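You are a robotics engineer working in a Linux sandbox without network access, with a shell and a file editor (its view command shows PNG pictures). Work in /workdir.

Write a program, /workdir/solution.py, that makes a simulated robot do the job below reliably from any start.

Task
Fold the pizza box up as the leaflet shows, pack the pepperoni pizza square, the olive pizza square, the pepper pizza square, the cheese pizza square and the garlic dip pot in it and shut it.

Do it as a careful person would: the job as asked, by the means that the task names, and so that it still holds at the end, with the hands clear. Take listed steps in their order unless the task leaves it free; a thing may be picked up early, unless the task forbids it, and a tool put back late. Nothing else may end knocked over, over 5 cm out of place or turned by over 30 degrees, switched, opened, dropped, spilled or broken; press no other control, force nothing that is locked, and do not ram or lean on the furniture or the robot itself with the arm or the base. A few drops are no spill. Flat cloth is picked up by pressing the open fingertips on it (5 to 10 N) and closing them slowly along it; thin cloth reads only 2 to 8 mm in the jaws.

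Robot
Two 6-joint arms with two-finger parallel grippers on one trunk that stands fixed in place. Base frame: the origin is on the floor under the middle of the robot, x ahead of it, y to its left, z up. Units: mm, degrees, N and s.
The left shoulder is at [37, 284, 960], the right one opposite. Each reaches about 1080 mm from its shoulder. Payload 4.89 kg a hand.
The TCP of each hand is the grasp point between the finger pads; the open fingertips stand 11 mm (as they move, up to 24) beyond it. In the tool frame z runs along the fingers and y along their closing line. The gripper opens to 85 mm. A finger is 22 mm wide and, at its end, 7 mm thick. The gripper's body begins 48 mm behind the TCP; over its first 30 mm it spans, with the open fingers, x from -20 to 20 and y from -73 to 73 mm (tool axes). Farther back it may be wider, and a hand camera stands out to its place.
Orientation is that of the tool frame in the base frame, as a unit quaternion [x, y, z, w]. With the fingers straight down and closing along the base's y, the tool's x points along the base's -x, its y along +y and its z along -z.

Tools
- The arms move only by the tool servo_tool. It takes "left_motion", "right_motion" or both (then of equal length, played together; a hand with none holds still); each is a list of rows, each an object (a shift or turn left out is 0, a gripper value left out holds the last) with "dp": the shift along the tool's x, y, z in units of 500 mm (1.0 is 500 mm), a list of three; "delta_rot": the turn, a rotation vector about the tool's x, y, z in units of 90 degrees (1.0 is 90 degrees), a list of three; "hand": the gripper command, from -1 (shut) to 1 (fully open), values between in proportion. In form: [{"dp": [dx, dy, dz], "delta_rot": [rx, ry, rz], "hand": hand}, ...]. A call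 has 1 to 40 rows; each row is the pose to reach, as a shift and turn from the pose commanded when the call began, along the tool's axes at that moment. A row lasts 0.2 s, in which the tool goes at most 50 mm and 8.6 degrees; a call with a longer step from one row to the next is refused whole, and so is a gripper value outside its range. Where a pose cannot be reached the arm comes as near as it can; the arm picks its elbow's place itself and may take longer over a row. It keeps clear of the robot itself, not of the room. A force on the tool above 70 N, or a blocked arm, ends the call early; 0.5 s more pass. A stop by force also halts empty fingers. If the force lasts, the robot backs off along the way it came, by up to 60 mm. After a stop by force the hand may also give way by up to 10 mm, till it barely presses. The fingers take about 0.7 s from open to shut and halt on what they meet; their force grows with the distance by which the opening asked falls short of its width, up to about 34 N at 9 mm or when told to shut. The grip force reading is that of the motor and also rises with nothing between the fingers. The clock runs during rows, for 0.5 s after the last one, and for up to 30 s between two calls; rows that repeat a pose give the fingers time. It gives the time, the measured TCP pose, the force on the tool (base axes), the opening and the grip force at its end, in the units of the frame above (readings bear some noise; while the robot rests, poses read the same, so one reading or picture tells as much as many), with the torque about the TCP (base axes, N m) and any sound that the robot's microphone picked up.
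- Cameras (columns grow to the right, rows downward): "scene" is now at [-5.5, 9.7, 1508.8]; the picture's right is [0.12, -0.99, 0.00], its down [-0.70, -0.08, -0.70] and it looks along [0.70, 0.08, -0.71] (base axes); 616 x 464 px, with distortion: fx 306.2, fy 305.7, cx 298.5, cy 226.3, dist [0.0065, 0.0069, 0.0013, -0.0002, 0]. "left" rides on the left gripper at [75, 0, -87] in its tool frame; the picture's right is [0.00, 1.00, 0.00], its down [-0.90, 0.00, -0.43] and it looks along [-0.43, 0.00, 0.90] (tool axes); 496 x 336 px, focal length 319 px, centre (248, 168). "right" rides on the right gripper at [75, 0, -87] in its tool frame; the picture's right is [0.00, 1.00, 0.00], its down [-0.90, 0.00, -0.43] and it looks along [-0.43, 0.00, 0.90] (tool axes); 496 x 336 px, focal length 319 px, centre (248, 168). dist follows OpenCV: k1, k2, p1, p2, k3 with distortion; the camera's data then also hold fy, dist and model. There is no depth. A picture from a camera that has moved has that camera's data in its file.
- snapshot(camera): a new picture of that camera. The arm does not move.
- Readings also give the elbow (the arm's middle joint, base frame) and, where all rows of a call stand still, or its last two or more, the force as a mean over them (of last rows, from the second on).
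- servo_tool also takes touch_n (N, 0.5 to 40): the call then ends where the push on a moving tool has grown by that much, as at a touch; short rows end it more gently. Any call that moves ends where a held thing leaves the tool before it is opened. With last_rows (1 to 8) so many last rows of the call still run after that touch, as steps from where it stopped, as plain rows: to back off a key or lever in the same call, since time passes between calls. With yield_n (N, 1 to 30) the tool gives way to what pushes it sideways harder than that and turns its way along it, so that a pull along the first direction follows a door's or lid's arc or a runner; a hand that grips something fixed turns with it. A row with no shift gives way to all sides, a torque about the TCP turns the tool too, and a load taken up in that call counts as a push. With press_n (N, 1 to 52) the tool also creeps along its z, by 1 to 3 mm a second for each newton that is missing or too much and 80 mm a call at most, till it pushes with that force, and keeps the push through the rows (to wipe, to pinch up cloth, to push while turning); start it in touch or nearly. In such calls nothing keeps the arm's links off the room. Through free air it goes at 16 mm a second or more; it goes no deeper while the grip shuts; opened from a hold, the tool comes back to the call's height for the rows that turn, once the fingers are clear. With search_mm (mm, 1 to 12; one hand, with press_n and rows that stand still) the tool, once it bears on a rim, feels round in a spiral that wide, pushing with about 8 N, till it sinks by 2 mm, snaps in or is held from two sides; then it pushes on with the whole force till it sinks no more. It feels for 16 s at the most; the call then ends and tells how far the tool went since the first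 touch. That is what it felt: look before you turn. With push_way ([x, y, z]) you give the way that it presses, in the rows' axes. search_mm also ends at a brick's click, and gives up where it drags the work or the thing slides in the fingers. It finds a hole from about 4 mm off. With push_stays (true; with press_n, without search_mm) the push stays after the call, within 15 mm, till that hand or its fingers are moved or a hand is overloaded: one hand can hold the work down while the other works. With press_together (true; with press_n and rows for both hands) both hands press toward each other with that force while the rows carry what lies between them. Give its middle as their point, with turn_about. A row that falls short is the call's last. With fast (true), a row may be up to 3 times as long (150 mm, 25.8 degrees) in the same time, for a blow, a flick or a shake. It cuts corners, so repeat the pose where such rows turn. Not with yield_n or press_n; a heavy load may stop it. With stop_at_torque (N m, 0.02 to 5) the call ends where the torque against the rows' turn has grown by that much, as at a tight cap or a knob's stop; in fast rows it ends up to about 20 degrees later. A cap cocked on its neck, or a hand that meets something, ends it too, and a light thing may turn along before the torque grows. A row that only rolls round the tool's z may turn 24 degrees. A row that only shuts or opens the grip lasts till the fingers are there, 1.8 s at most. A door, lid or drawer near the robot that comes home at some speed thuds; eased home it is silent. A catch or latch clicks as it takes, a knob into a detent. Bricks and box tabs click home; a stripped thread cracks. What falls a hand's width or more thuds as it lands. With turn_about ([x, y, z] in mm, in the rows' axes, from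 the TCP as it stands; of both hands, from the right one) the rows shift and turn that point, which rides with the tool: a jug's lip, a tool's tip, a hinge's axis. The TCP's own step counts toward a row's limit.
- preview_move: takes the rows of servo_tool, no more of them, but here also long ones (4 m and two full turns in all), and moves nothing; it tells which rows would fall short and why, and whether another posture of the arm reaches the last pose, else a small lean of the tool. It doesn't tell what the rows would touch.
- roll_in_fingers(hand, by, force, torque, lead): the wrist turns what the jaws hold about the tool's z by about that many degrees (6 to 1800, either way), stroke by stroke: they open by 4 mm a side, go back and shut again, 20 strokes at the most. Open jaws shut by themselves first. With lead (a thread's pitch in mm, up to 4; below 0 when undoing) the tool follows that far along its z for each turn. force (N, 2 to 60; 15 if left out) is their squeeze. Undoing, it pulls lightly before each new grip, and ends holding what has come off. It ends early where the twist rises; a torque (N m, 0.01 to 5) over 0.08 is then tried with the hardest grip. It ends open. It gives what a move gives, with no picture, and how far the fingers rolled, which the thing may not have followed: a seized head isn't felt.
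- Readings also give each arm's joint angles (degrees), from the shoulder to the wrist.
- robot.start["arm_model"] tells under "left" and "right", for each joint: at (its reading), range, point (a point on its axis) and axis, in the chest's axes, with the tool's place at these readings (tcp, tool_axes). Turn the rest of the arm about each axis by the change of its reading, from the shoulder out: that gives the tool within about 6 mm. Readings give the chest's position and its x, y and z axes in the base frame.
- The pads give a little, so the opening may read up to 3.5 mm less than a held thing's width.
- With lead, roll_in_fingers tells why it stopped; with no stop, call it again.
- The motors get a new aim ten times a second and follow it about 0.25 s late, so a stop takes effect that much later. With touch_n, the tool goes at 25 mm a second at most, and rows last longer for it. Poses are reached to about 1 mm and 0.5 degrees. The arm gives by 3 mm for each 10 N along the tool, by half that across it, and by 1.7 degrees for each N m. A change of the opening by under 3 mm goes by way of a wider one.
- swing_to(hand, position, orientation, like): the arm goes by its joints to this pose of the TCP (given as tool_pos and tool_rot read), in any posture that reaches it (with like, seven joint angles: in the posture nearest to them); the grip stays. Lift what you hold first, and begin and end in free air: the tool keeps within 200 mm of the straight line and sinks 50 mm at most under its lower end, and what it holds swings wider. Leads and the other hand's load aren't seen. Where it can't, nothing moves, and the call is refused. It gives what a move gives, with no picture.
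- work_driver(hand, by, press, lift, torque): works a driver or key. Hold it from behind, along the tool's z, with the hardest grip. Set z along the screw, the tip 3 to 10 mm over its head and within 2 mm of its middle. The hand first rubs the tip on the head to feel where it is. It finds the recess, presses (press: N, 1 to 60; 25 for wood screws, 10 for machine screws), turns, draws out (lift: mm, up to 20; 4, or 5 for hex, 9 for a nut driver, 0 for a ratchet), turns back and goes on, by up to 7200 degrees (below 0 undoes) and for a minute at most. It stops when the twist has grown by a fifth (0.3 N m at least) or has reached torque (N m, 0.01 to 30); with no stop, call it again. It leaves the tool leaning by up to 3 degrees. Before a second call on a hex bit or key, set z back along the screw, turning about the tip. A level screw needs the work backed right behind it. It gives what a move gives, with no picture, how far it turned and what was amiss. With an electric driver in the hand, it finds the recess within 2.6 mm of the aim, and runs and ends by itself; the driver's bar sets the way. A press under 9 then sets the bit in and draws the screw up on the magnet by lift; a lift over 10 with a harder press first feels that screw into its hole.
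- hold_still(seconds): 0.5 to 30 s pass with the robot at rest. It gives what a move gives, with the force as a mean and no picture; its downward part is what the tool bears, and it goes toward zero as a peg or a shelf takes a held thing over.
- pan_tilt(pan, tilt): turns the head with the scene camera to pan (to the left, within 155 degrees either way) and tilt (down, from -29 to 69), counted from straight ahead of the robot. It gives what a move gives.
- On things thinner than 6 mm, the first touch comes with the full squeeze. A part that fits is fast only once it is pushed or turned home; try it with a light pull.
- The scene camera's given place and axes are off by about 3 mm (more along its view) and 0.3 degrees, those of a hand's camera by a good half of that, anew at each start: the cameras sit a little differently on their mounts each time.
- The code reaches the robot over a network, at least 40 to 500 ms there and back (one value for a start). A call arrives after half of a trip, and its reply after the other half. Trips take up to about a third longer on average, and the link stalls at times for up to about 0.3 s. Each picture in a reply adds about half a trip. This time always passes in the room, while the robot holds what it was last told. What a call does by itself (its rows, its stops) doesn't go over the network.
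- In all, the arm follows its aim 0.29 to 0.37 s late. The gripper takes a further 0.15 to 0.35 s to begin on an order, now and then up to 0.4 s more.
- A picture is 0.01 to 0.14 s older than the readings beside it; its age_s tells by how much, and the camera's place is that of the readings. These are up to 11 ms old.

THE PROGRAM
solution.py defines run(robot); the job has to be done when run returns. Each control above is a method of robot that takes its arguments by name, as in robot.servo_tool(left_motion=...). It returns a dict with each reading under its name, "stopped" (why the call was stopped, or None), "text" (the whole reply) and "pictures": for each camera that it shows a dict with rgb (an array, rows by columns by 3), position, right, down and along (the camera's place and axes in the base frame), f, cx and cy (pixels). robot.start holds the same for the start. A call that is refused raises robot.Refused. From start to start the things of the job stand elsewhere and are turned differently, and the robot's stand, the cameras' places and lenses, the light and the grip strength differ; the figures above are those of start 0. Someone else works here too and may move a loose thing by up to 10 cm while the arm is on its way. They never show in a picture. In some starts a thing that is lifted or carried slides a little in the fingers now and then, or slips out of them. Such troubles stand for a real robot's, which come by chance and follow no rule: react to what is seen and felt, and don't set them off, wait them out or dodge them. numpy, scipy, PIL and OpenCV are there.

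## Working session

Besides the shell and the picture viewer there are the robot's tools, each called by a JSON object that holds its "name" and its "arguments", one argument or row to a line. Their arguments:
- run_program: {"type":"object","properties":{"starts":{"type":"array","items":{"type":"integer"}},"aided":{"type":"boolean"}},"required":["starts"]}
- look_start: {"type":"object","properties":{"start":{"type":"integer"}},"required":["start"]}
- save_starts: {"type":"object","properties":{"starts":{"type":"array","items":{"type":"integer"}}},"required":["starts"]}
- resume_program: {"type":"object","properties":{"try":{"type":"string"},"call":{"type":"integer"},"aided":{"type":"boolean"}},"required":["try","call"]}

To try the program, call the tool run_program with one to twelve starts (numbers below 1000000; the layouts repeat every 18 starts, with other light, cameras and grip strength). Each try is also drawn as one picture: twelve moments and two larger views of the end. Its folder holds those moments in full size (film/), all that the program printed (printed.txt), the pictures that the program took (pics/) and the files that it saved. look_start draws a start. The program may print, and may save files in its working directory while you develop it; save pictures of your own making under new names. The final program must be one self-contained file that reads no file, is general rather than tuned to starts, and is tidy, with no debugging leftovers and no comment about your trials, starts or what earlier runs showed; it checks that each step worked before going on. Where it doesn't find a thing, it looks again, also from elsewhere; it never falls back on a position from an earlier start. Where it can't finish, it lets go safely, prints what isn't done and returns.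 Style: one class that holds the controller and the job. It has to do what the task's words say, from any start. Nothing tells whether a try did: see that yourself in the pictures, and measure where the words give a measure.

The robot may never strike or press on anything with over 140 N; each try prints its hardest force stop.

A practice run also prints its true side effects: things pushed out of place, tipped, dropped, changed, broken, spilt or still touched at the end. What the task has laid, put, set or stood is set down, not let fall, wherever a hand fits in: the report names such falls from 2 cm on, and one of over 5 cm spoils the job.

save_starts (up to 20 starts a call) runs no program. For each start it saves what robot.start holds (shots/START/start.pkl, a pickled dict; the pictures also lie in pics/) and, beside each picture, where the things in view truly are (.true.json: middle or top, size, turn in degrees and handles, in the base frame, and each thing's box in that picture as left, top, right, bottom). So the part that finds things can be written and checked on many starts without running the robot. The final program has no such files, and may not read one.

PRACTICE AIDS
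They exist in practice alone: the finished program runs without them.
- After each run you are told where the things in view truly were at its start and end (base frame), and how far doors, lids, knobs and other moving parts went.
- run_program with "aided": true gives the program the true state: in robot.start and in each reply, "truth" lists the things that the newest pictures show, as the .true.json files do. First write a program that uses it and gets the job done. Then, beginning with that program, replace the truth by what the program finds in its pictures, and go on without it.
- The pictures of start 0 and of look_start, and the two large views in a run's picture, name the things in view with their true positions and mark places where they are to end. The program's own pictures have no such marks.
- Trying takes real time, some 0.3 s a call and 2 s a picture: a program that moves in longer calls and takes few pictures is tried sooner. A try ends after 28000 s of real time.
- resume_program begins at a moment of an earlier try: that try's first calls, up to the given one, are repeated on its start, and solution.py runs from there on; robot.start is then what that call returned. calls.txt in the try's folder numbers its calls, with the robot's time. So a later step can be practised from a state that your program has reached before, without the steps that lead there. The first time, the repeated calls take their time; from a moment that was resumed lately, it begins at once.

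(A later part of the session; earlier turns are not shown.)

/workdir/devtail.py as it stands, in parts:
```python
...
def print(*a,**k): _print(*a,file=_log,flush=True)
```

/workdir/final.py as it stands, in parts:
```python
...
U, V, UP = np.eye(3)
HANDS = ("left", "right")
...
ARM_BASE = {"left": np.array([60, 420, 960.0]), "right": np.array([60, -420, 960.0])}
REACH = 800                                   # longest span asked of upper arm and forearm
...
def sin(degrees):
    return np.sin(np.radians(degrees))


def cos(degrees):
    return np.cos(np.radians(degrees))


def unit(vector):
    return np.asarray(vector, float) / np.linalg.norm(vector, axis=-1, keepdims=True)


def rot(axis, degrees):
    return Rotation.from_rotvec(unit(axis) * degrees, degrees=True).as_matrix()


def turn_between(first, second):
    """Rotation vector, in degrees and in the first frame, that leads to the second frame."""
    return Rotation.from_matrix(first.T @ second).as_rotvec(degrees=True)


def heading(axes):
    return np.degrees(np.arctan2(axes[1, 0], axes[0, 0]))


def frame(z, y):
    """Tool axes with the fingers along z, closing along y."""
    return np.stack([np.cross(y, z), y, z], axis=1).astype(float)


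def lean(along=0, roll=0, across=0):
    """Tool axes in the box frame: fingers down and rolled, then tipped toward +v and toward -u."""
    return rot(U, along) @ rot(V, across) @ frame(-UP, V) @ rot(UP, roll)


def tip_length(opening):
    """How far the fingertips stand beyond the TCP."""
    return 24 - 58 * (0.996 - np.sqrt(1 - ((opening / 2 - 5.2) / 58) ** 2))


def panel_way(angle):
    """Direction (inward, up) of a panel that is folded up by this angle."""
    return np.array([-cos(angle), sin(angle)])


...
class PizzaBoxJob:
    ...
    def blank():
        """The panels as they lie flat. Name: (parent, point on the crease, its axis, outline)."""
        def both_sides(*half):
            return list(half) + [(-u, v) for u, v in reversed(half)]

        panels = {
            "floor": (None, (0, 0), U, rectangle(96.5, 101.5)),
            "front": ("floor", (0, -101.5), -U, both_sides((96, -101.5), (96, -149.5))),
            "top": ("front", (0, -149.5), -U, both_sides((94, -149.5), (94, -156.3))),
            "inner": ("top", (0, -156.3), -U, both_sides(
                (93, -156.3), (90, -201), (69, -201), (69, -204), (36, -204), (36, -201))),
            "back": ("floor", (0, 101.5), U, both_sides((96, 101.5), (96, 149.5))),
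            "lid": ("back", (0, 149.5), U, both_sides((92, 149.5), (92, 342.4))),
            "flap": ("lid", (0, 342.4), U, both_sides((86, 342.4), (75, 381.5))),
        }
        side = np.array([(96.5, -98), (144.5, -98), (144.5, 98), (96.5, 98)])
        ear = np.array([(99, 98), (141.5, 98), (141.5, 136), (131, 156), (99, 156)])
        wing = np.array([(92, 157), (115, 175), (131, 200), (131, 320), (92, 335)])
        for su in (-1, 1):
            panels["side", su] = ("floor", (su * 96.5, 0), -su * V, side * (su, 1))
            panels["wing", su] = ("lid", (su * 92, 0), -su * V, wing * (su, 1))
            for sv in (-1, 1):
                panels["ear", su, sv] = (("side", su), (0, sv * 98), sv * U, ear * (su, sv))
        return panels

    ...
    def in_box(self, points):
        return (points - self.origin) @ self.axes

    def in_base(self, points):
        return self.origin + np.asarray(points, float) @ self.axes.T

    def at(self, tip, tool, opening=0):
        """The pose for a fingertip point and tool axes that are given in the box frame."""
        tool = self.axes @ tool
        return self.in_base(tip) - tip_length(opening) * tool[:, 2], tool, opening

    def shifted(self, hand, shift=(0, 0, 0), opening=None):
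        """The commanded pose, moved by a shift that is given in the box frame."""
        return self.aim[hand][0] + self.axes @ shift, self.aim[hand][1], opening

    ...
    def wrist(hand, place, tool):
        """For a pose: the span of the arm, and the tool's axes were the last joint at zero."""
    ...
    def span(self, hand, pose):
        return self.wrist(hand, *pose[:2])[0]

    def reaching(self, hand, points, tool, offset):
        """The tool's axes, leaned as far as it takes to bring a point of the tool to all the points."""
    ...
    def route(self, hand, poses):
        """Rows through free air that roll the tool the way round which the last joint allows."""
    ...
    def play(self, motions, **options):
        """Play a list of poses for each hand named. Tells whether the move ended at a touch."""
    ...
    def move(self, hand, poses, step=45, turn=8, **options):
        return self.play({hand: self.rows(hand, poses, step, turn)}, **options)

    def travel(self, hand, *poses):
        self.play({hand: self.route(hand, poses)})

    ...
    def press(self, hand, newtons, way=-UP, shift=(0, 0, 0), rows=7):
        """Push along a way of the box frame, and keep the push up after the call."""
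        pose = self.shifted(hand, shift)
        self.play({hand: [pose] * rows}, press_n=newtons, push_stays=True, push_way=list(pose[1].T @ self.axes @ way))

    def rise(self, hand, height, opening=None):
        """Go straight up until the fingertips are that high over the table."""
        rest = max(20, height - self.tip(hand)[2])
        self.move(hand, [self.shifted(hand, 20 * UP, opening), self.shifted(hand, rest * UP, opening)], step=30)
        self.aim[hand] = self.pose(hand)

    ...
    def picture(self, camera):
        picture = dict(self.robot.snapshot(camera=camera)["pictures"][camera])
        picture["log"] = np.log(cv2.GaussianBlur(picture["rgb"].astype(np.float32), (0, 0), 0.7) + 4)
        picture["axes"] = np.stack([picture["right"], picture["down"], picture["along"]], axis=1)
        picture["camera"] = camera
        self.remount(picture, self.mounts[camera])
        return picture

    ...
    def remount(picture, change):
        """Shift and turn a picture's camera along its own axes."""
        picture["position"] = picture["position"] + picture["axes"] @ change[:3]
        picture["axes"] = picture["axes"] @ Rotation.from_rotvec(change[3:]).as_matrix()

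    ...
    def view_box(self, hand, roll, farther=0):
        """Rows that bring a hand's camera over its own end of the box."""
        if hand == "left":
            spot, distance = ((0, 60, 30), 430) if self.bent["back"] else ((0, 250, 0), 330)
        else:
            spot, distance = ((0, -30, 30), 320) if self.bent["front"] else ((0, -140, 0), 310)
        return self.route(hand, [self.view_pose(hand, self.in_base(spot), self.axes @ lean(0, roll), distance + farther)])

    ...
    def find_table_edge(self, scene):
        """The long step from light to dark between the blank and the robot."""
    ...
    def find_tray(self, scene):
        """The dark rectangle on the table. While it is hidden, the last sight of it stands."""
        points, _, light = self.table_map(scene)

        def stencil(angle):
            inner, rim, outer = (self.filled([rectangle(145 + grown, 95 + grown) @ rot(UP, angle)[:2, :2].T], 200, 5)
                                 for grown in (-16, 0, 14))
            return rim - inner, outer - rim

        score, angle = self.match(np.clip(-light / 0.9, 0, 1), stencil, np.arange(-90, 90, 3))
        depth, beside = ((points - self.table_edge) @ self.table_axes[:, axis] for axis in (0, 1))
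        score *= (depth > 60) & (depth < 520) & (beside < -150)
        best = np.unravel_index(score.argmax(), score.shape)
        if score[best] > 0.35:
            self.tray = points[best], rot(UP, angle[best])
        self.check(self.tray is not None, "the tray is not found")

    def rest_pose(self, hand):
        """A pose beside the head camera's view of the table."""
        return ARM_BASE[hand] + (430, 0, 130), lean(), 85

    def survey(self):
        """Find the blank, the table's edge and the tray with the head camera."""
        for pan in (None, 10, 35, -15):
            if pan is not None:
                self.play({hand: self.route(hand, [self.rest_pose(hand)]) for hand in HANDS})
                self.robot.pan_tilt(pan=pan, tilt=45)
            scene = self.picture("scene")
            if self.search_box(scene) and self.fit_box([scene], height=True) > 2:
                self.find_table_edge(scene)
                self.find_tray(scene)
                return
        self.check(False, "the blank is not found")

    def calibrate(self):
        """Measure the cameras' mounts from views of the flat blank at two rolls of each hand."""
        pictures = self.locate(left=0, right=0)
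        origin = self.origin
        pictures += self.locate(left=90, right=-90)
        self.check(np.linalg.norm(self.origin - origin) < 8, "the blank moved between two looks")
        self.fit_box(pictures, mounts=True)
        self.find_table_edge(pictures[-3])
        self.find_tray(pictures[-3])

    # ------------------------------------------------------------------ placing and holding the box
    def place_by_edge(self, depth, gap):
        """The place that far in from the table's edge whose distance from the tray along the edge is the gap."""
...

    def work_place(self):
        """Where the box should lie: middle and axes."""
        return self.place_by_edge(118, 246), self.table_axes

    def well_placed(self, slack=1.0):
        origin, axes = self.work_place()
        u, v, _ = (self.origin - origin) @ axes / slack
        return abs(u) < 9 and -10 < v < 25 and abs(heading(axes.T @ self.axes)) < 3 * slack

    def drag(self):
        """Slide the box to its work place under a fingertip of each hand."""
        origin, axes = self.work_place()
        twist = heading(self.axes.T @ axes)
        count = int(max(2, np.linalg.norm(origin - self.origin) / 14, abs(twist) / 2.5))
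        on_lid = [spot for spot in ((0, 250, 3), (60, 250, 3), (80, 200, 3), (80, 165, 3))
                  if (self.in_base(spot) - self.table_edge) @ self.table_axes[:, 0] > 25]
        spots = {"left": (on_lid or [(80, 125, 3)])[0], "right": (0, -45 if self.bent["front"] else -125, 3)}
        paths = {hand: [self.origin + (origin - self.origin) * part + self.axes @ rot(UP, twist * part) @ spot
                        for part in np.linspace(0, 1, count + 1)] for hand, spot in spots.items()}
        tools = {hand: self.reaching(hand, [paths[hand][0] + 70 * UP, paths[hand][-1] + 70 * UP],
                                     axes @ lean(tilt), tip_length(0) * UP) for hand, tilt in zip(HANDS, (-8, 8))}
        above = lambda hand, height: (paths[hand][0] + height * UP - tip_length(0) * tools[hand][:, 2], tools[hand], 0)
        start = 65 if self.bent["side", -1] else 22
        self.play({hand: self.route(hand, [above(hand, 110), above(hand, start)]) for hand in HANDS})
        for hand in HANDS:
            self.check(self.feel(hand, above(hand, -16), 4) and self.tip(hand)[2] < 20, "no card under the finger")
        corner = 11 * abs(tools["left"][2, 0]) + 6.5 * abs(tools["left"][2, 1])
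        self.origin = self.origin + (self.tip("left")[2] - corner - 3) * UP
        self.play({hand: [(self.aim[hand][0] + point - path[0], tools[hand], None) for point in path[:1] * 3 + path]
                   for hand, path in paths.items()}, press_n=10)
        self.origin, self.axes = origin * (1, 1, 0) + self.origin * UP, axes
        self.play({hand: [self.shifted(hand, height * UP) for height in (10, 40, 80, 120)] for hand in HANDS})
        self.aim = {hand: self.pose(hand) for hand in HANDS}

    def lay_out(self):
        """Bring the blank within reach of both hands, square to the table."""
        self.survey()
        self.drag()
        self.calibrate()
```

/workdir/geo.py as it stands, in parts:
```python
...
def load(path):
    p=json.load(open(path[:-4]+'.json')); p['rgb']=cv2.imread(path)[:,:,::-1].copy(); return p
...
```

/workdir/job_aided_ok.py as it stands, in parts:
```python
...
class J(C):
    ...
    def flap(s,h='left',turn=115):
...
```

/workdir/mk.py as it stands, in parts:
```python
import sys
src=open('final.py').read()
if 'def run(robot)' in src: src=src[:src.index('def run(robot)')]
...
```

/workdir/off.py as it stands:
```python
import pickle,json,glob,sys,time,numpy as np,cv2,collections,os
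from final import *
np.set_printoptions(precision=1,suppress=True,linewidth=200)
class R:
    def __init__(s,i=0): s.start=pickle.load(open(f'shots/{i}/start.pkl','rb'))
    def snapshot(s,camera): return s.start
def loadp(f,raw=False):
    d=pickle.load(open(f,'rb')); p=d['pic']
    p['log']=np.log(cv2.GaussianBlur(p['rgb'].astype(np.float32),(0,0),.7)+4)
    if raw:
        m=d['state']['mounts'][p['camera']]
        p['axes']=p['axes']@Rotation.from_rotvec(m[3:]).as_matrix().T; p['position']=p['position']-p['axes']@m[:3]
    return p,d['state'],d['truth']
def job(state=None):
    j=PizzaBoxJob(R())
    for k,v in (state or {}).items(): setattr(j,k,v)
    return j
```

```bash
cd /workdir; python - <<'E'
s=open('final.py').read()
def rep(a,b):
    global s
    assert s.count(a)==1,(a,s.count(a)); s=s.replace(a,b)
rep('''(93, -156.3), (90, -201), (69, -201), (69, -204), (36, -204), (36, -201))),''','''(93.4, -156.3), (90.4, -202.2), (69, -202.2), (69, -205), (36, -205), (36, -202.2))),''')
rep('''both_sides((92, 149.5), (92, 342.4))''','''both_sides((93, 149.5), (93, 343.8))''')
rep('''both_sides((86, 342.4), (75, 381.5))''','''both_sides((86.8, 342.4), (75.8, 382.3))''')
rep('''[(96.5, -98), (144.5, -98), (144.5, 98), (96.5, 98)]''','''[(96.5, -100), (144, -100), (144, 96), (96.5, 96)]''')
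rep('''[(99, 98), (141.5, 98), (141.5, 136), (131, 156), (99, 156)]''','''[(99, 98), (142.2, 98), (142.2, 137), (132, 155.7), (99, 155.7)]''')
rep('''[(92, 157), (115, 175), (131, 200), (131, 320), (92, 335)]''','''[(93, 153), (117, 172.3), (131.7, 198.5), (131.7, 320.7), (93, 335.7)]''')
rep('''(("side", su), (0, sv * 98), sv * U, ear * (su, sv))''','''(("side", su), (0, sv * 98 - 2), sv * U, ear * (su, sv) - (0, 2))''')
rep('''        self.find_table_edge(pictures[-3])
        self.find_tray(pictures[-3])
''','''        self.remount(overview, self.mounts["scene"] - scene_mount)
        self.find_table_edge(overview)
        self.find_tray(overview)
''')
rep('''    def calibrate(self):
        """Measure the cameras' mounts from views of the flat blank at two rolls of each hand."""
''','''    def calibrate(self, overview):
        """Measure the cameras' mounts from views of the flat blank at two rolls of each hand."""
        scene_mount = self.mounts["scene"]
''')
rep('''                self.find_tray(scene)
                return
''','''                self.find_tray(scene)
                return scene
''')
rep('''        """The dark rectangle on the table. While it is hidden, the last sight of it stands."""''','''        """The dark rectangle on the table, beside the box."""''')
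rep('''        if score[best] > 0.35:
            self.tray = points[best], rot(UP, angle[best])
        self.check(self.tray is not None, "the tray is not found")
''','''        self.check(score[best] > 0.35, "the tray is not found")
        self.tray = points[best], rot(UP, angle[best])
''')
rep('''(depth > 60) & (depth < 520) & (beside < -150)''','''(depth > 60) & (depth < 520) & (beside < -150) & (beside > -650)''')
a=s.index('    def work_place(')
s=s[:a]+'''    def work_place(self):
        """Middle and axes for the box: along the table's edge, or turned to the robot once the lid is up."""
        if not self.bent["back"]:
            return self.place_by_edge(118, 246), self.table_axes
        twist = -heading(self.table_axes)
        extent = 100 * (abs(sin(twist)) + abs(cos(twist)))
        return self.place_by_edge(extent + 12, extent + 70), np.eye(3)

    def well_placed(self, slack=1.0):
        origin, axes = self.work_place()
        u, v, _ = (self.origin - origin) @ axes / slack
        return abs(u) < 9 and -10 < v < 25 and abs(heading(axes.T @ self.axes)) < 3 * slack

    def drag(self):
        """Slide the blank toward its work place under a fingertip of each hand."""
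        origin, axes = self.work_place()
        shift, twist = 1.08 * (origin - self.origin), 1.1 * heading(self.axes.T @ axes)
        parts = np.linspace(0, 1, int(max(4, (np.linalg.norm(shift) + 5 * abs(twist)) / 10)))
        front = ((0, -45), (50, -45)) if self.bent["front"] else ((0, -185), (60, -185), (60, -125), (50, -45))
        choices = {"left": ((0, 330), (70, 330), (75, 280), (80, 230), (80, 165), (80, 125)), "right": front}
        paths = {}
        for hand, spots in choices.items():
            borne = [spot for spot in spots if (self.in_base((*spot, 0)) - self.table_edge) @ self.table_axes[:, 0] > 25]
            spot = (*(borne or spots[::-1])[0], 3)
            paths[hand] = [self.origin + shift * part + self.axes @ rot(UP, twist * part) @ spot for part in parts]

        def above(hand, height, index=0):
            away = paths[hand][0] - ARM_BASE[hand]
            tool = rot(UP, np.degrees(np.arctan2(away[1], away[0]))) @ lean(0, 0, -tilt)
            return paths[hand][index] + height * UP - tip_length(0) * tool[:, 2], tool, 0

        for tilt in range(9, 37, 3):
            if all(self.span(hand, above(hand, 90, index)) < REACH for hand in HANDS for index in (0, -1)):
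                break
        start = 60 if self.bent["side", -1] else 20
        self.play({hand: self.route(hand, [above(hand, 90), above(hand, start)]) for hand in HANDS})
        for hand in HANDS:
            self.check(self.feel(hand, above(hand, -18), 4) and self.tip(hand)[2] < 18, "no card under the finger")
        self.origin = self.origin + (self.tip("left")[2] - 6 * sin(tilt) - 2.5) * UP
        self.play({hand: [self.shifted(hand, self.axes.T @ (point - path[0])) for point in path[:1] * 4 + path]
                   for hand, path in paths.items()}, press_n=28, push_way=list(-self.aim["left"][1][2]))
        self.origin, self.axes = origin * (1, 1, 0) + self.origin * UP, axes
        self.play({hand: [self.shifted(hand, height * UP) for height in (15, 45, 85, 120)] for hand in HANDS})
        self.aim = {hand: self.pose(hand) for hand in HANDS}

    def carry(self):
        """Slide the box, its lid up, to its work place by the front wall."""
        self.travel("left", self.rest_pose("left"))
        origin, axes = self.work_place()
        tool = self.axes.T @ self.reaching("right", [self.in_base((0, -98, 110))], self.axes @ lean(), tip_length(60) * UP)
        self.travel("right", self.at((0, -98, 110), tool, 60), self.at((0, -98, 62), tool, 60))
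        self.check(not self.feel("right", self.at((0, -98, 30), tool, 60), 3), "the fingers met the box")
        self.move("right", [self.at((0, -98, 30), tool, opening) for opening in (45, 30, 18, 10, 6, 6, 6)])
        self.check(self.opening("right") > 7.5, "the front wall is not in the fingers")
        self.origin, self.axes = origin, axes
        self.move("right", [self.at((0, -98, 30), tool, 6)], step=14, turn=4)
        self.move("right", [self.at((0, -98, 30), tool, opening) for opening in (20, 40, 55, 55)])
        self.rise("right", 110)

    def arrange(self):
        """Move the box until it lies where both hands can work on it."""
        for _ in range(6):
            if self.well_placed():
                return
            if self.bent["back"]:
                self.carry()
                self.locate(left=0)
            else:
                self.drag()
                self.locate(left=0, right=0)
        self.check(self.well_placed(2), "the box does not slide into place")

    def lay_out(self):
        """Bring the blank within reach of both hands, square to the table."""
        overview = self.survey()
        self.drag()
        self.locate(left=0, right=0)
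        self.arrange()
        self.calibrate(overview)

    def hold(self, hand, spot, tool, look=True, **rolls):
        """Have a hand press the box's floor down, and measure the box with the other, whose roll is given."""
        if self.holder == hand:
            return self.locate(**rolls) if look else None
        self.release()
        for _ in range(3):
            if not self.well_placed(2.2):
                self.arrange()
            leaned = self.axes.T @ self.reaching(hand, [self.in_base((*spot, 110))], self.axes @ tool, tip_length(0) * UP)
            self.play({other: self.view_box(other, roll) for other, roll in rolls.items()})
            self.travel(hand, self.at((*spot, 110), leaned), self.at((*spot, 60), leaned))
            self.holder = hand
            if self.feel(hand, self.at((*spot, -8), leaned), 5) and self.tip(hand)[2] < 14:
                self.press(hand, 25, shift=1.5 * unit(self.in_box(ARM_BASE[hand]) * (1, 1, 0)))
            self.locate(**rolls)
            if self.force(hand)[2] > 15 and np.linalg.norm(self.tip(hand)[:2] - spot) < 14 and self.well_placed(2.2):
                return
            self.release()
        self.check(False, "the box cannot be held down")

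    def release(self):
        if self.holder:
            self.rise(self.holder, 120)
        self.holder = None

    # ------------------------------------------------------------------ lifting flat panels

    def pad_pose(self, edge, inward, camera, depth, height):
        """Jaws half open, with the outer finger's pad that far inward of an edge and the camera toward a side."""
        across = inward * cos(5) + UP * sin(5)
        tool = frame(inward * sin(5) - UP * cos(5), across)
        if tool[:, 0] @ camera < 0:
            tool = tool @ rot(UP, 180)
        return self.at(edge + inward * depth + UP * height + across * 25, tool, 50)

    def engage(self, hand, edge, inward, camera, depth, approach=False):
        """Set the outer finger on the table and push its pad against the edge. Tells how far inward that is."""
        pose = partial(self.pad_pose, edge, inward, camera, depth - 8)
        if approach:
            self.travel(hand, pose(75), pose(28))
        else:
            self.move(hand, [pose(7)])
        self.check(self.feel(hand, pose(-8), 3), "no table beside the edge")
        self.check(self.tip(hand)[2] < (5.3 if approach else 12), "something lies beside the edge")
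        self.press(hand, 11, inward, 5 * inward - 0.7 * UP)
        return (self.tip(hand) - edge) @ inward - self.opening(hand) / 2

    @staticmethod
    def preload(angle, push):
        """How far to aim beyond a panel's edge (inward, up) to push along the panel and to bend its crease."""
        return (5 * min(1, angle / 18) * panel_way(angle + 90) - push * panel_way(angle)) / (3.2, 2.2)

    def scoop(self, hand, edge, inward, camera, length, angle):
        """Lift a panel by the friction of a pad on its edge and let it spring back. Tells where the edge was."""
        plane = np.stack([inward, UP], axis=1)
        rim = lambda a: length * panel_way(a) + 1.5 * panel_way(a - 90)
        depth = 0
        for attempt in range(6):
            depth = self.engage(hand, edge, inward, camera, depth, approach=attempt == 0)
            self.check(abs(depth) < 14, "the edge is not where it was seen")
            start = rim(0) + self.preload(0, -self.force(hand) @ inward)
            self.move(hand, [self.shifted(hand, plane @ (rim(a) + self.preload(a, 16 + attempt) - start))
                             for a in np.r_[0, 0, np.linspace(0, angle, int(angle / 3.8) + 1)]])
            held = self.force(hand) @ plane @ panel_way(angle) > 3
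            self.move(hand, [self.shifted(hand, plane @ step) for step in ((-10, 2), (length * (cos(angle) - 1) - 18, -4))])
            self.aim[hand] = self.pose(hand)
            if held:
                return depth
        self.check(False, "the edge slips off the finger")

    # ------------------------------------------------------------------ the steps of the leaflet

    def fold_side(self, su):
        """Fold a side far past upright, so that it springs back to stand."""
        self.hold("right", (0, -15), lean(33, -90), left=90)
        edge, inward, hand, first, over = np.array([su * 144.5, 28, 0]), -su * U, "left", 38, 148
        plane = np.stack([inward, UP], axis=1)
        depth = self.scoop(hand, edge, inward, V, 48, first)
        depth = self.engage(hand, edge, inward, V, depth)
        self.check(abs(depth) < 16, "the side's edge is not felt")
        rest = 0.6 * (first - 13)
        rim = lambda a: 48 * panel_way(a) + 1.5 * panel_way(a - 90)
        tip = lambda a: rim(a) - (rim(rest)[1] + 0.9) * panel_way(max(a, 85))
        path = lambda a: tip(a) + self.preload(a, np.interp(a, (15, 40, 70), (9, 5, 0)))
        start = tip(rest) + self.preload(0, -self.force(hand) @ inward)
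        self.move(hand, [self.shifted(hand, plane @ (path(a) - start))
                         for a in np.r_[np.linspace(rest, 50, 7), np.linspace(50, over, 11)[1:]]])
        goal = self.pad_pose(edge, inward, V, depth + tip(over)[0] - tip(rest)[0], 1.5 + tip(over)[1])[0]
        self.move(hand, [self.shifted(hand, 1.15 * (goal - self.pose(hand)[0]) @ self.axes)] * 15)
        resisted = np.linalg.norm(self.force(hand)) > 4
        way_back = [path(a) - path(over) for a in np.linspace(over, 0.55 * over, 5)[1:]]
        way_back += [way_back[-1] + step for step in ((-8, 10), (-12, 50))]
        self.move(hand, [self.shifted(hand, plane @ step) for step in way_back])
        self.aim[hand] = self.pose(hand)
        self.check(resisted, "the side slipped off the finger")
        self.bent.update({("side", su): 84, ("ear", su, 1): -10, ("ear", su, -1): -10})

    def fold_ear(self, su, sv):
        """Sweep an ear inward and pinch it flat against its side; it springs back square."""
        if sv > 0:
            self.hold("right", (0, -15), lean(33, -90), look=su < 0, left=90)
            hand, tool = "left", lean(0, 90)
        else:
            self.hold("left", (0, 45), lean(-20, 90), look=su > 0, right=-90)
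            hand = "right"
            tools = [lean(tilt, -90) for tilt in range(0, 41, 4)]
            tool = next((t for t in tools if self.span(hand, self.at((su * 141, -138, 70), t)) < REACH), tools[-1])

        def finger(u, v, opening, z=12):
            return self.at((su * (u + opening / 2), sv * v, z), tool, opening)

        self.travel(hand, finger(138, 138, 6, 75))
        self.move(hand, [finger(142, 134, 8)])
        self.move(hand, [finger(100, 137, 42), finger(78, 130, 42), finger(70, 112, 42)], step=18)
        resisted = np.linalg.norm(self.force(hand)) > 1.2
        self.move(hand, [finger(66, 92, 42), finger(62, 78, 42), finger(71, 74, 42)] + [finger(85, 74, 14)] * 8, step=18)
        self.move(hand, [finger(69, 74, 46)] * 3 + [finger(62, 85, 46), finger(66, 122, 46, 16), finger(66, 122, 46, 80)], step=25)
        self.bent["ear", su, sv] = 90

    def roll_front(self):
        """Raise the front wall, turn its inner wall down over the ears and press the tabs into their slots."""
        self.hold("left", (0, 45), lean(-20, 90), right=-90)
        hand = "right"
        crease = np.array([self.scoop(hand, np.array([0, -201.0, 0]), V, U, 48, 68) - 100.5, 1.5])

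        def face(wall, bend, distance):
            """A point (v, z) on the inner wall's outside, for the front wall's angle and the bend after it."""
            return (crease + 48 * panel_way(wall) + 6.8 * panel_way(wall + bend / 2)
                    + distance * panel_way(wall + bend) + 1.5 * panel_way(wall + bend - 90))

        def jaws(point, opening):
            """The inner finger's pad at a point (v, z)."""
            return self.at((0, point[0] - opening / 2, point[1]), lean(0, 180), opening)

        def behind(wall, bend):
            """Where the inner finger's pad is when the finger's back bears on the inner wall's end."""
            angle, step, back = wall + bend, np.array([12, 6]), np.array([6.5, 0])
            point = face(wall, bend, 44.7) - np.interp(angle, (110, 180), (11, 4)) * panel_way(max(angle, 90)) - step
            if angle > 90:
                point += panel_way(angle - 90) * max(0, (step - back) @ panel_way(angle - 90))
            return np.array([point[0], max(point[1], 7.5)])

        bend_at = partial(np.interp, xp=(0, 5, 20, 45, 65, 92), fp=(22, 31, 45, 55, 65, 78))
        self.move(hand, [jaws(behind(0, 20) + step, 0) for step in ((-8, 30), (-6, 1.5), (-2, 1.5))]
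                  + [jaws(behind(wall, bend_at(wall)), 0) for wall in (0, 2, 5, 10, 17, 24, 31, 38, 45)])
        self.move(hand, [jaws(behind(wall, bend_at(wall)), opening)
                         for wall, opening in zip(np.linspace(50, 92, 8), np.linspace(0, 36, 8))]
                  + [jaws(behind(93, bend), 38) for bend in (82, 87)])
        for bends in (np.linspace(95, 135, 6), np.linspace(140, 168, 5)):
            points = [face(92, bend, np.interp(bend, (90, 170), (28.5, 32))) for bend in bends]
            self.move(hand, [jaws(point, point[0] - crease[0] + 1) for point in points])
        middle = crease[0] + 3.4
        self.heard = ""
        self.move(hand, [self.at((0, middle, z), lean(0, 180), opening) for z, opening in ((22, 10), (24, 7), (25, 7), (25, 7))]
                  + [self.at((10, middle, 28), lean(0, 180, -48), 7)], turn=6)
        for newtons in (20, 35, 48):
            self.press(hand, newtons, rows=8)
            if self.heard.count("click") > 1:
                break
        self.move(hand, [self.shifted(hand, opening=opening) for opening in (24, 24, 55, 55, 55)])
        self.rise(hand, 110)
        self.check(self.heard.count("click") > 1, "the tabs did not click into their slots")
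        self.bent.update(front=89, top=83, inner=96)

    def hold_for_lid(self, look=True):
        self.hold("right", (-15, 20), lean(30, 180, -22), look, left=0)

    def raise_back(self):
        """Hook the flap up, take it in the fingers and swing the lid until the back wall stands."""
        self.hold_for_lid()
        hand = "left"
        crease = np.array([self.scoop(hand, np.array([0, 381.5, 0]), -V, -U, 39, 55) - 100.5, 1.5])

        def on_flap(wall, lid, flap, distance):
            """A point (-v, z) of the flap."""
            return crease + 48 * panel_way(wall) + 193 * panel_way(wall + lid) + distance * panel_way(wall + lid + flap)

        def hook(slope, flap, overlap):
            return self.pad_pose(np.zeros(3), -V, -U, *(on_flap(0.55 * slope, 0.45 * slope, flap, 39) - (1, overlap)))

        def grip(wall, lid, flap, opening, aside=0):
            depth, height = on_flap(wall, lid, flap, 19)
            return self.at((0, -depth - aside, height), lean(wall + lid + flap - 90), opening)

        lifting = ((0, 34, 14), (0, 42, 14), (1, 48, 14), (3, 50, 14), (6, 50, 14), (10, 50, 14), (15, 48, 15),
                   (21, 45, 16), (28, 42, 17), (35, 39, 18), (42, 36, 19), (49, 34, 20), (55, 33, 21))
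        self.play({hand: self.rows(hand, [hook(0, 0, -4), hook(0, 25, 14)], step=10) + [hook(*stage) for stage in lifting]})
        self.move(hand, [grip(30, 25, 33, opening, opening / 2) for opening in (36, 22, 8, 0, 0, 0)])
        self.check(self.opening(hand) > 1.5, "the flap is not in the fingers")
        self.move(hand, [grip(wall, 25 - 10 * part, 33 - 33 * part, 0) for wall, part in np.linspace((30, 0), (90, 1), 13)[1:]])
        self.play({hand: [self.shifted(hand)] * 13}, press_n=7, push_way=[0, 0, -1])
        self.move(hand, [grip(wall, 10, 0, 0) for wall in np.linspace(91, 48, 9)[1:]]
                  + [grip(48, 10, 0, opening) for opening in (30, 60, 80)])
        self.move(hand, [self.shifted(hand, -60 * self.aim[hand][1][:, 2] @ self.axes)])
        self.bent.update(back=33, lid=18, flap=6)
        if not self.well_placed(2.2):
            self.release()

    def on_lid(self, tip, tool, opening):
        """The pose for a point and axes given in the raised lid's frame, whose origin is on the lid's crease."""
        wall, slope = self.bent["back"] + 2, rot(U, self.bent["back"] + self.bent["lid"] + 4)
        return self.at((0, 101.5 + 48 * cos(wall), 1.5 + 48 * sin(wall)) + slope @ tip, slope @ tool, opening)

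    def bend_by_grip(self, pose, angle, rest, opening):
        """Take a panel in the left fingers, turn it about its crease, let it come back and let go."""
        self.travel("left", pose(0, 80, 75))
        self.move("left", [pose(0, 80, 45)])
        self.check(not self.feel("left", pose(0, 80, 0), 4), "the fingers met the lid")
        self.move("left", [pose(0, closing, 0) for closing in (50, 20, 0, 0, 0, 0)])
        self.check(self.opening("left") > 1.5, "the card is not in the fingers")
        self.move("left", [pose(a, 0, 0) for a in np.linspace(0, angle, int(angle / 7.5) + 1)[1:]] + [pose(angle, 0, 0)] * 5)
        self.move("left", [pose(a, 0, 0) for a in np.linspace(angle, rest, 9)[1:]]
                  + [pose(rest, opening, back) for back in (0, 0, 0, 30, 60, 85)])

    def fold_wing(self, su):
        """Turn a wing of the lid in, then pinch it flat against the lid; it springs back just past square."""
        self.hold_for_lid(look=False)
        tool = frame(np.array([-su * sin(18), -cos(18), 0]), -UP)

        def gripping(angle, opening, back):
            turn = rot(V, -su * angle)
            return self.on_lid(su * 92 * U + turn @ ((su * 21, 153, 0) - back * tool[:, 2]), turn @ tool, opening)

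        def straddling(angle, opening, back=0, under=0):
            rolled = tool @ rot(UP, -su * angle)
            pad = np.array([su * 68, 152, -1.5 - 11 * sin(angle) - under])
            return self.on_lid(pad - rolled[:, 1] * opening / 2 - back * tool[:, 2], rolled, opening)

        self.bend_by_grip(gripping, 130, 70, 30)
        self.move("left", [straddling(0, 80, 85, 38), straddling(0, 80, 0, 38), straddling(0, 80), straddling(44, 80)])
        closing = ((44, 66), (43, 57), (37, 54), (30, 50), (23, 46), (16, 42), (9, 37), (3, 31), (0, 24), (0, 16), (0, 10))
        self.move("left", [straddling(*stage) for stage in closing] + [straddling(0, 6)] * 12)
        pinched = self.opening("left")
        self.move("left", [straddling(0, opening) for opening in (20, 40, 60, 80, 80)]
                  + [straddling(0, 80, 0, 30), straddling(0, 80, 85, 30)])
        self.check(pinched < 12, "the wing is not pinched flat")
        self.bent["wing", su] = 98

    def fold_flap(self):
        self.hold_for_lid(look=False)

        def gripping(angle, opening, back):
            turn = rot(U, angle)
            return self.on_lid(193 * V + turn @ V * (17 + back), turn @ frame(-V, -UP), opening)

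        self.bend_by_grip(gripping, 115, 60, 50)
        self.bent["flap"] = 62
        self.release()

    # ------------------------------------------------------------------ the whole job

    def steps(self):
        """What is to be done, in its order."""
        where = {-1: "near", 1: "far"}
        steps = [("lay the blank out", self.lay_out)]
        steps += [(f"fold the {where[su]} side up", partial(self.fold_side, su)) for su in (-1, 1)]
        steps += [(f"fold the {where[su]} {end} ear in", partial(self.fold_ear, su, sv))
                  for su, sv, end in ((-1, 1, "back"), (1, 1, "back"), (1, -1, "front"), (-1, -1, "front"))]
        steps += [("lock the front wall", self.roll_front), ("fold the back wall up", self.raise_back)]
        steps += [(f"fold the lid's {where[su]} wing in", partial(self.fold_wing, su)) for su in (1, -1)]
        steps += [("fold the lid's flap in", self.fold_flap)]
        return steps
'''
open('final.py','w').write(s)
E
cat > dry.py <<'E'
# kinematic dry run: reach, joint 7 and hand-to-hand distance for each layout
from off import *
import final,sys
L=pickle.load(open('layouts.pkl','rb'))
class Dry(PizzaBoxJob):
    def __init__(s,i):
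        super().__init__(R(i)); s.now=dict(s.now); l=L[i]; b=l['box']
        s.origin=np.array([*b['centre'][:2],740.]); s.axes=rot(UP,b['yaw']); s.table_edge=l['edge']; s.table_axes=l['axes']
        s.find_tray(s.picture('scene')); s.t=0; s.stat={}; s.step=''
    def check(s,c,t): pass
    def survey(s): pass
    def calibrate(s,o): s.locate(left=90,right=-90)
    def locate(s,**rolls): s.play({h:s.view_box(h,r) for h,r in rolls.items()}); s.t+=1.5; return []
    def force(s,h): return np.array([0,0,25. if h==s.holder else 0])
    def feel(s,h,pose,n):
        p=pose[0].copy(); z=s.in_box(p+tip_length(pose[2] or 0)*pose[1][:,2])[2]
        if z<3: p[2]+=3-z
        s.t+=np.linalg.norm(p-s.aim[h][0])/20-.2; s.move(h,[(p,*pose[1:])]); return z<3
    def scoop(s,h,edge,inw,cam,L,a):
        s.travel(h,s.pad_pose(edge,inw,cam,-8,75),s.pad_pose(edge,inw,cam,-8,0)); s.t+=16; return 0
    def engage(s,*a,**k): s.t+=5; return 0
    def send(s,m,o):
        n=len(next(iter(m.values()))); s.t+=.2*n+.75
        for k in range(n):
            for h,rows in m.items():
                p,Rr,w=rows[k]; p0,R0=s.aim[h]
                assert np.linalg.norm(p-p0)<=50 and np.linalg.norm(turn_between(R0,Rr))<=8.6
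                s.aim[h]=(p,Rr); s.now[h+'_tool_pos']=p; s.now[h+'_tool_rot']=Rotation.from_matrix(Rr).as_quat()
                if w is not None: s.now[h+'_width']=w
                sp,z=s.wrist(h,p,Rr); st=s.stat.setdefault(s.step,[0,0,999,999,''])
                f=sys._getframe(1)
                while f.f_code.co_name in('play','move','travel','feel'): f=f.f_back
                if sp>st[0]: st[0]=sp; st[4]=f'{h[0]}:{f.f_code.co_name}:{f.f_lineno}'
                st[1]=max(st[1],abs(heading(z.T@Rr)))
                cam=s.in_box(p+Rr@[100,0,-78])[2]; st[3]=min(st[3],cam)
            pts=[np.array([[0,0,20],[0,0,-30],[0,40,-65],[0,-40,-65],[0,0,-110],[70,0,-95],[0,0,-170],[0,0,-242]])@s.aim[h][1].T+s.aim[h][0] for h in HANDS]
            r=np.array([12,22,25,25,40,30,45,55])
            st[2]=min(st[2],(np.linalg.norm(pts[0][:,None]-pts[1],axis=-1)-r[:,None]-r).min())
        s.now.update(stopped=None,text='')
if __name__=='__main__':
  for i in map(int,sys.argv[1:]) if sys.argv[1:] else range(18):
    j=Dry(i); out=[]
    for k,(name,f) in enumerate(j.steps()):
        j.step=k; f()
        if k in(0,9): out.append(f'{j.origin[:2]} {heading(j.axes):.0f}')
    print(i,*out,'t=%.0f'%j.t,*[f'\n    {k}: span {v[0]:.0f} {v[4]} j7 {v[1]:.0f} gap {v[2]:.0f} cam {v[3]:.0f}' for k,v in j.stat.items() if v[0]>805 or v[1]>170 or v[2]<10 or v[3]<20])
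E
python dry.py 7 4 5 12 15 11 16 2
```

```text
7 [696.3 183.5] 0 [691.2 107.9] 0 t=369
4 [677.1 261. ] -44 [678.1 211.5] 0 t=376 
    8: span 875 l:raise_back:824 j7 142 gap 83 cam 85 
    9: span 827 l:carry:598 j7 146 gap 55 cam 117
5 [671.7 254.2] -46 [673.8 206.7] 0 t=374 
    8: span 874 l:raise_back:824 j7 142 gap 83 cam 85 
    9: span 826 l:carry:598 j7 146 gap 55 cam 117
12 [687.7 267.7] -45 [692.2 222.2] 0 t=374 
    8: span 890 l:raise_back:824 j7 143 gap 83 cam 85 
    9: span 844 l:carry:598 j7 147 gap 55 cam 117
15 [698.2 283.3] -1 [692.5 208.6] 0 t=374 
    9: span 812 l:bend_by_grip:836 j7 146 gap 55 cam 117
11 [699.3 107. ] -0 [693.4  29.6] 0 t=371
16 [743.  220.6] 1 [739.3 144.9] 0 t=373 
    9: span 843 l:bend_by_grip:836 j7 141 gap 55 cam 117
2 [704.1 213.2] 0 [698.5 137.5] 0 t=372
```

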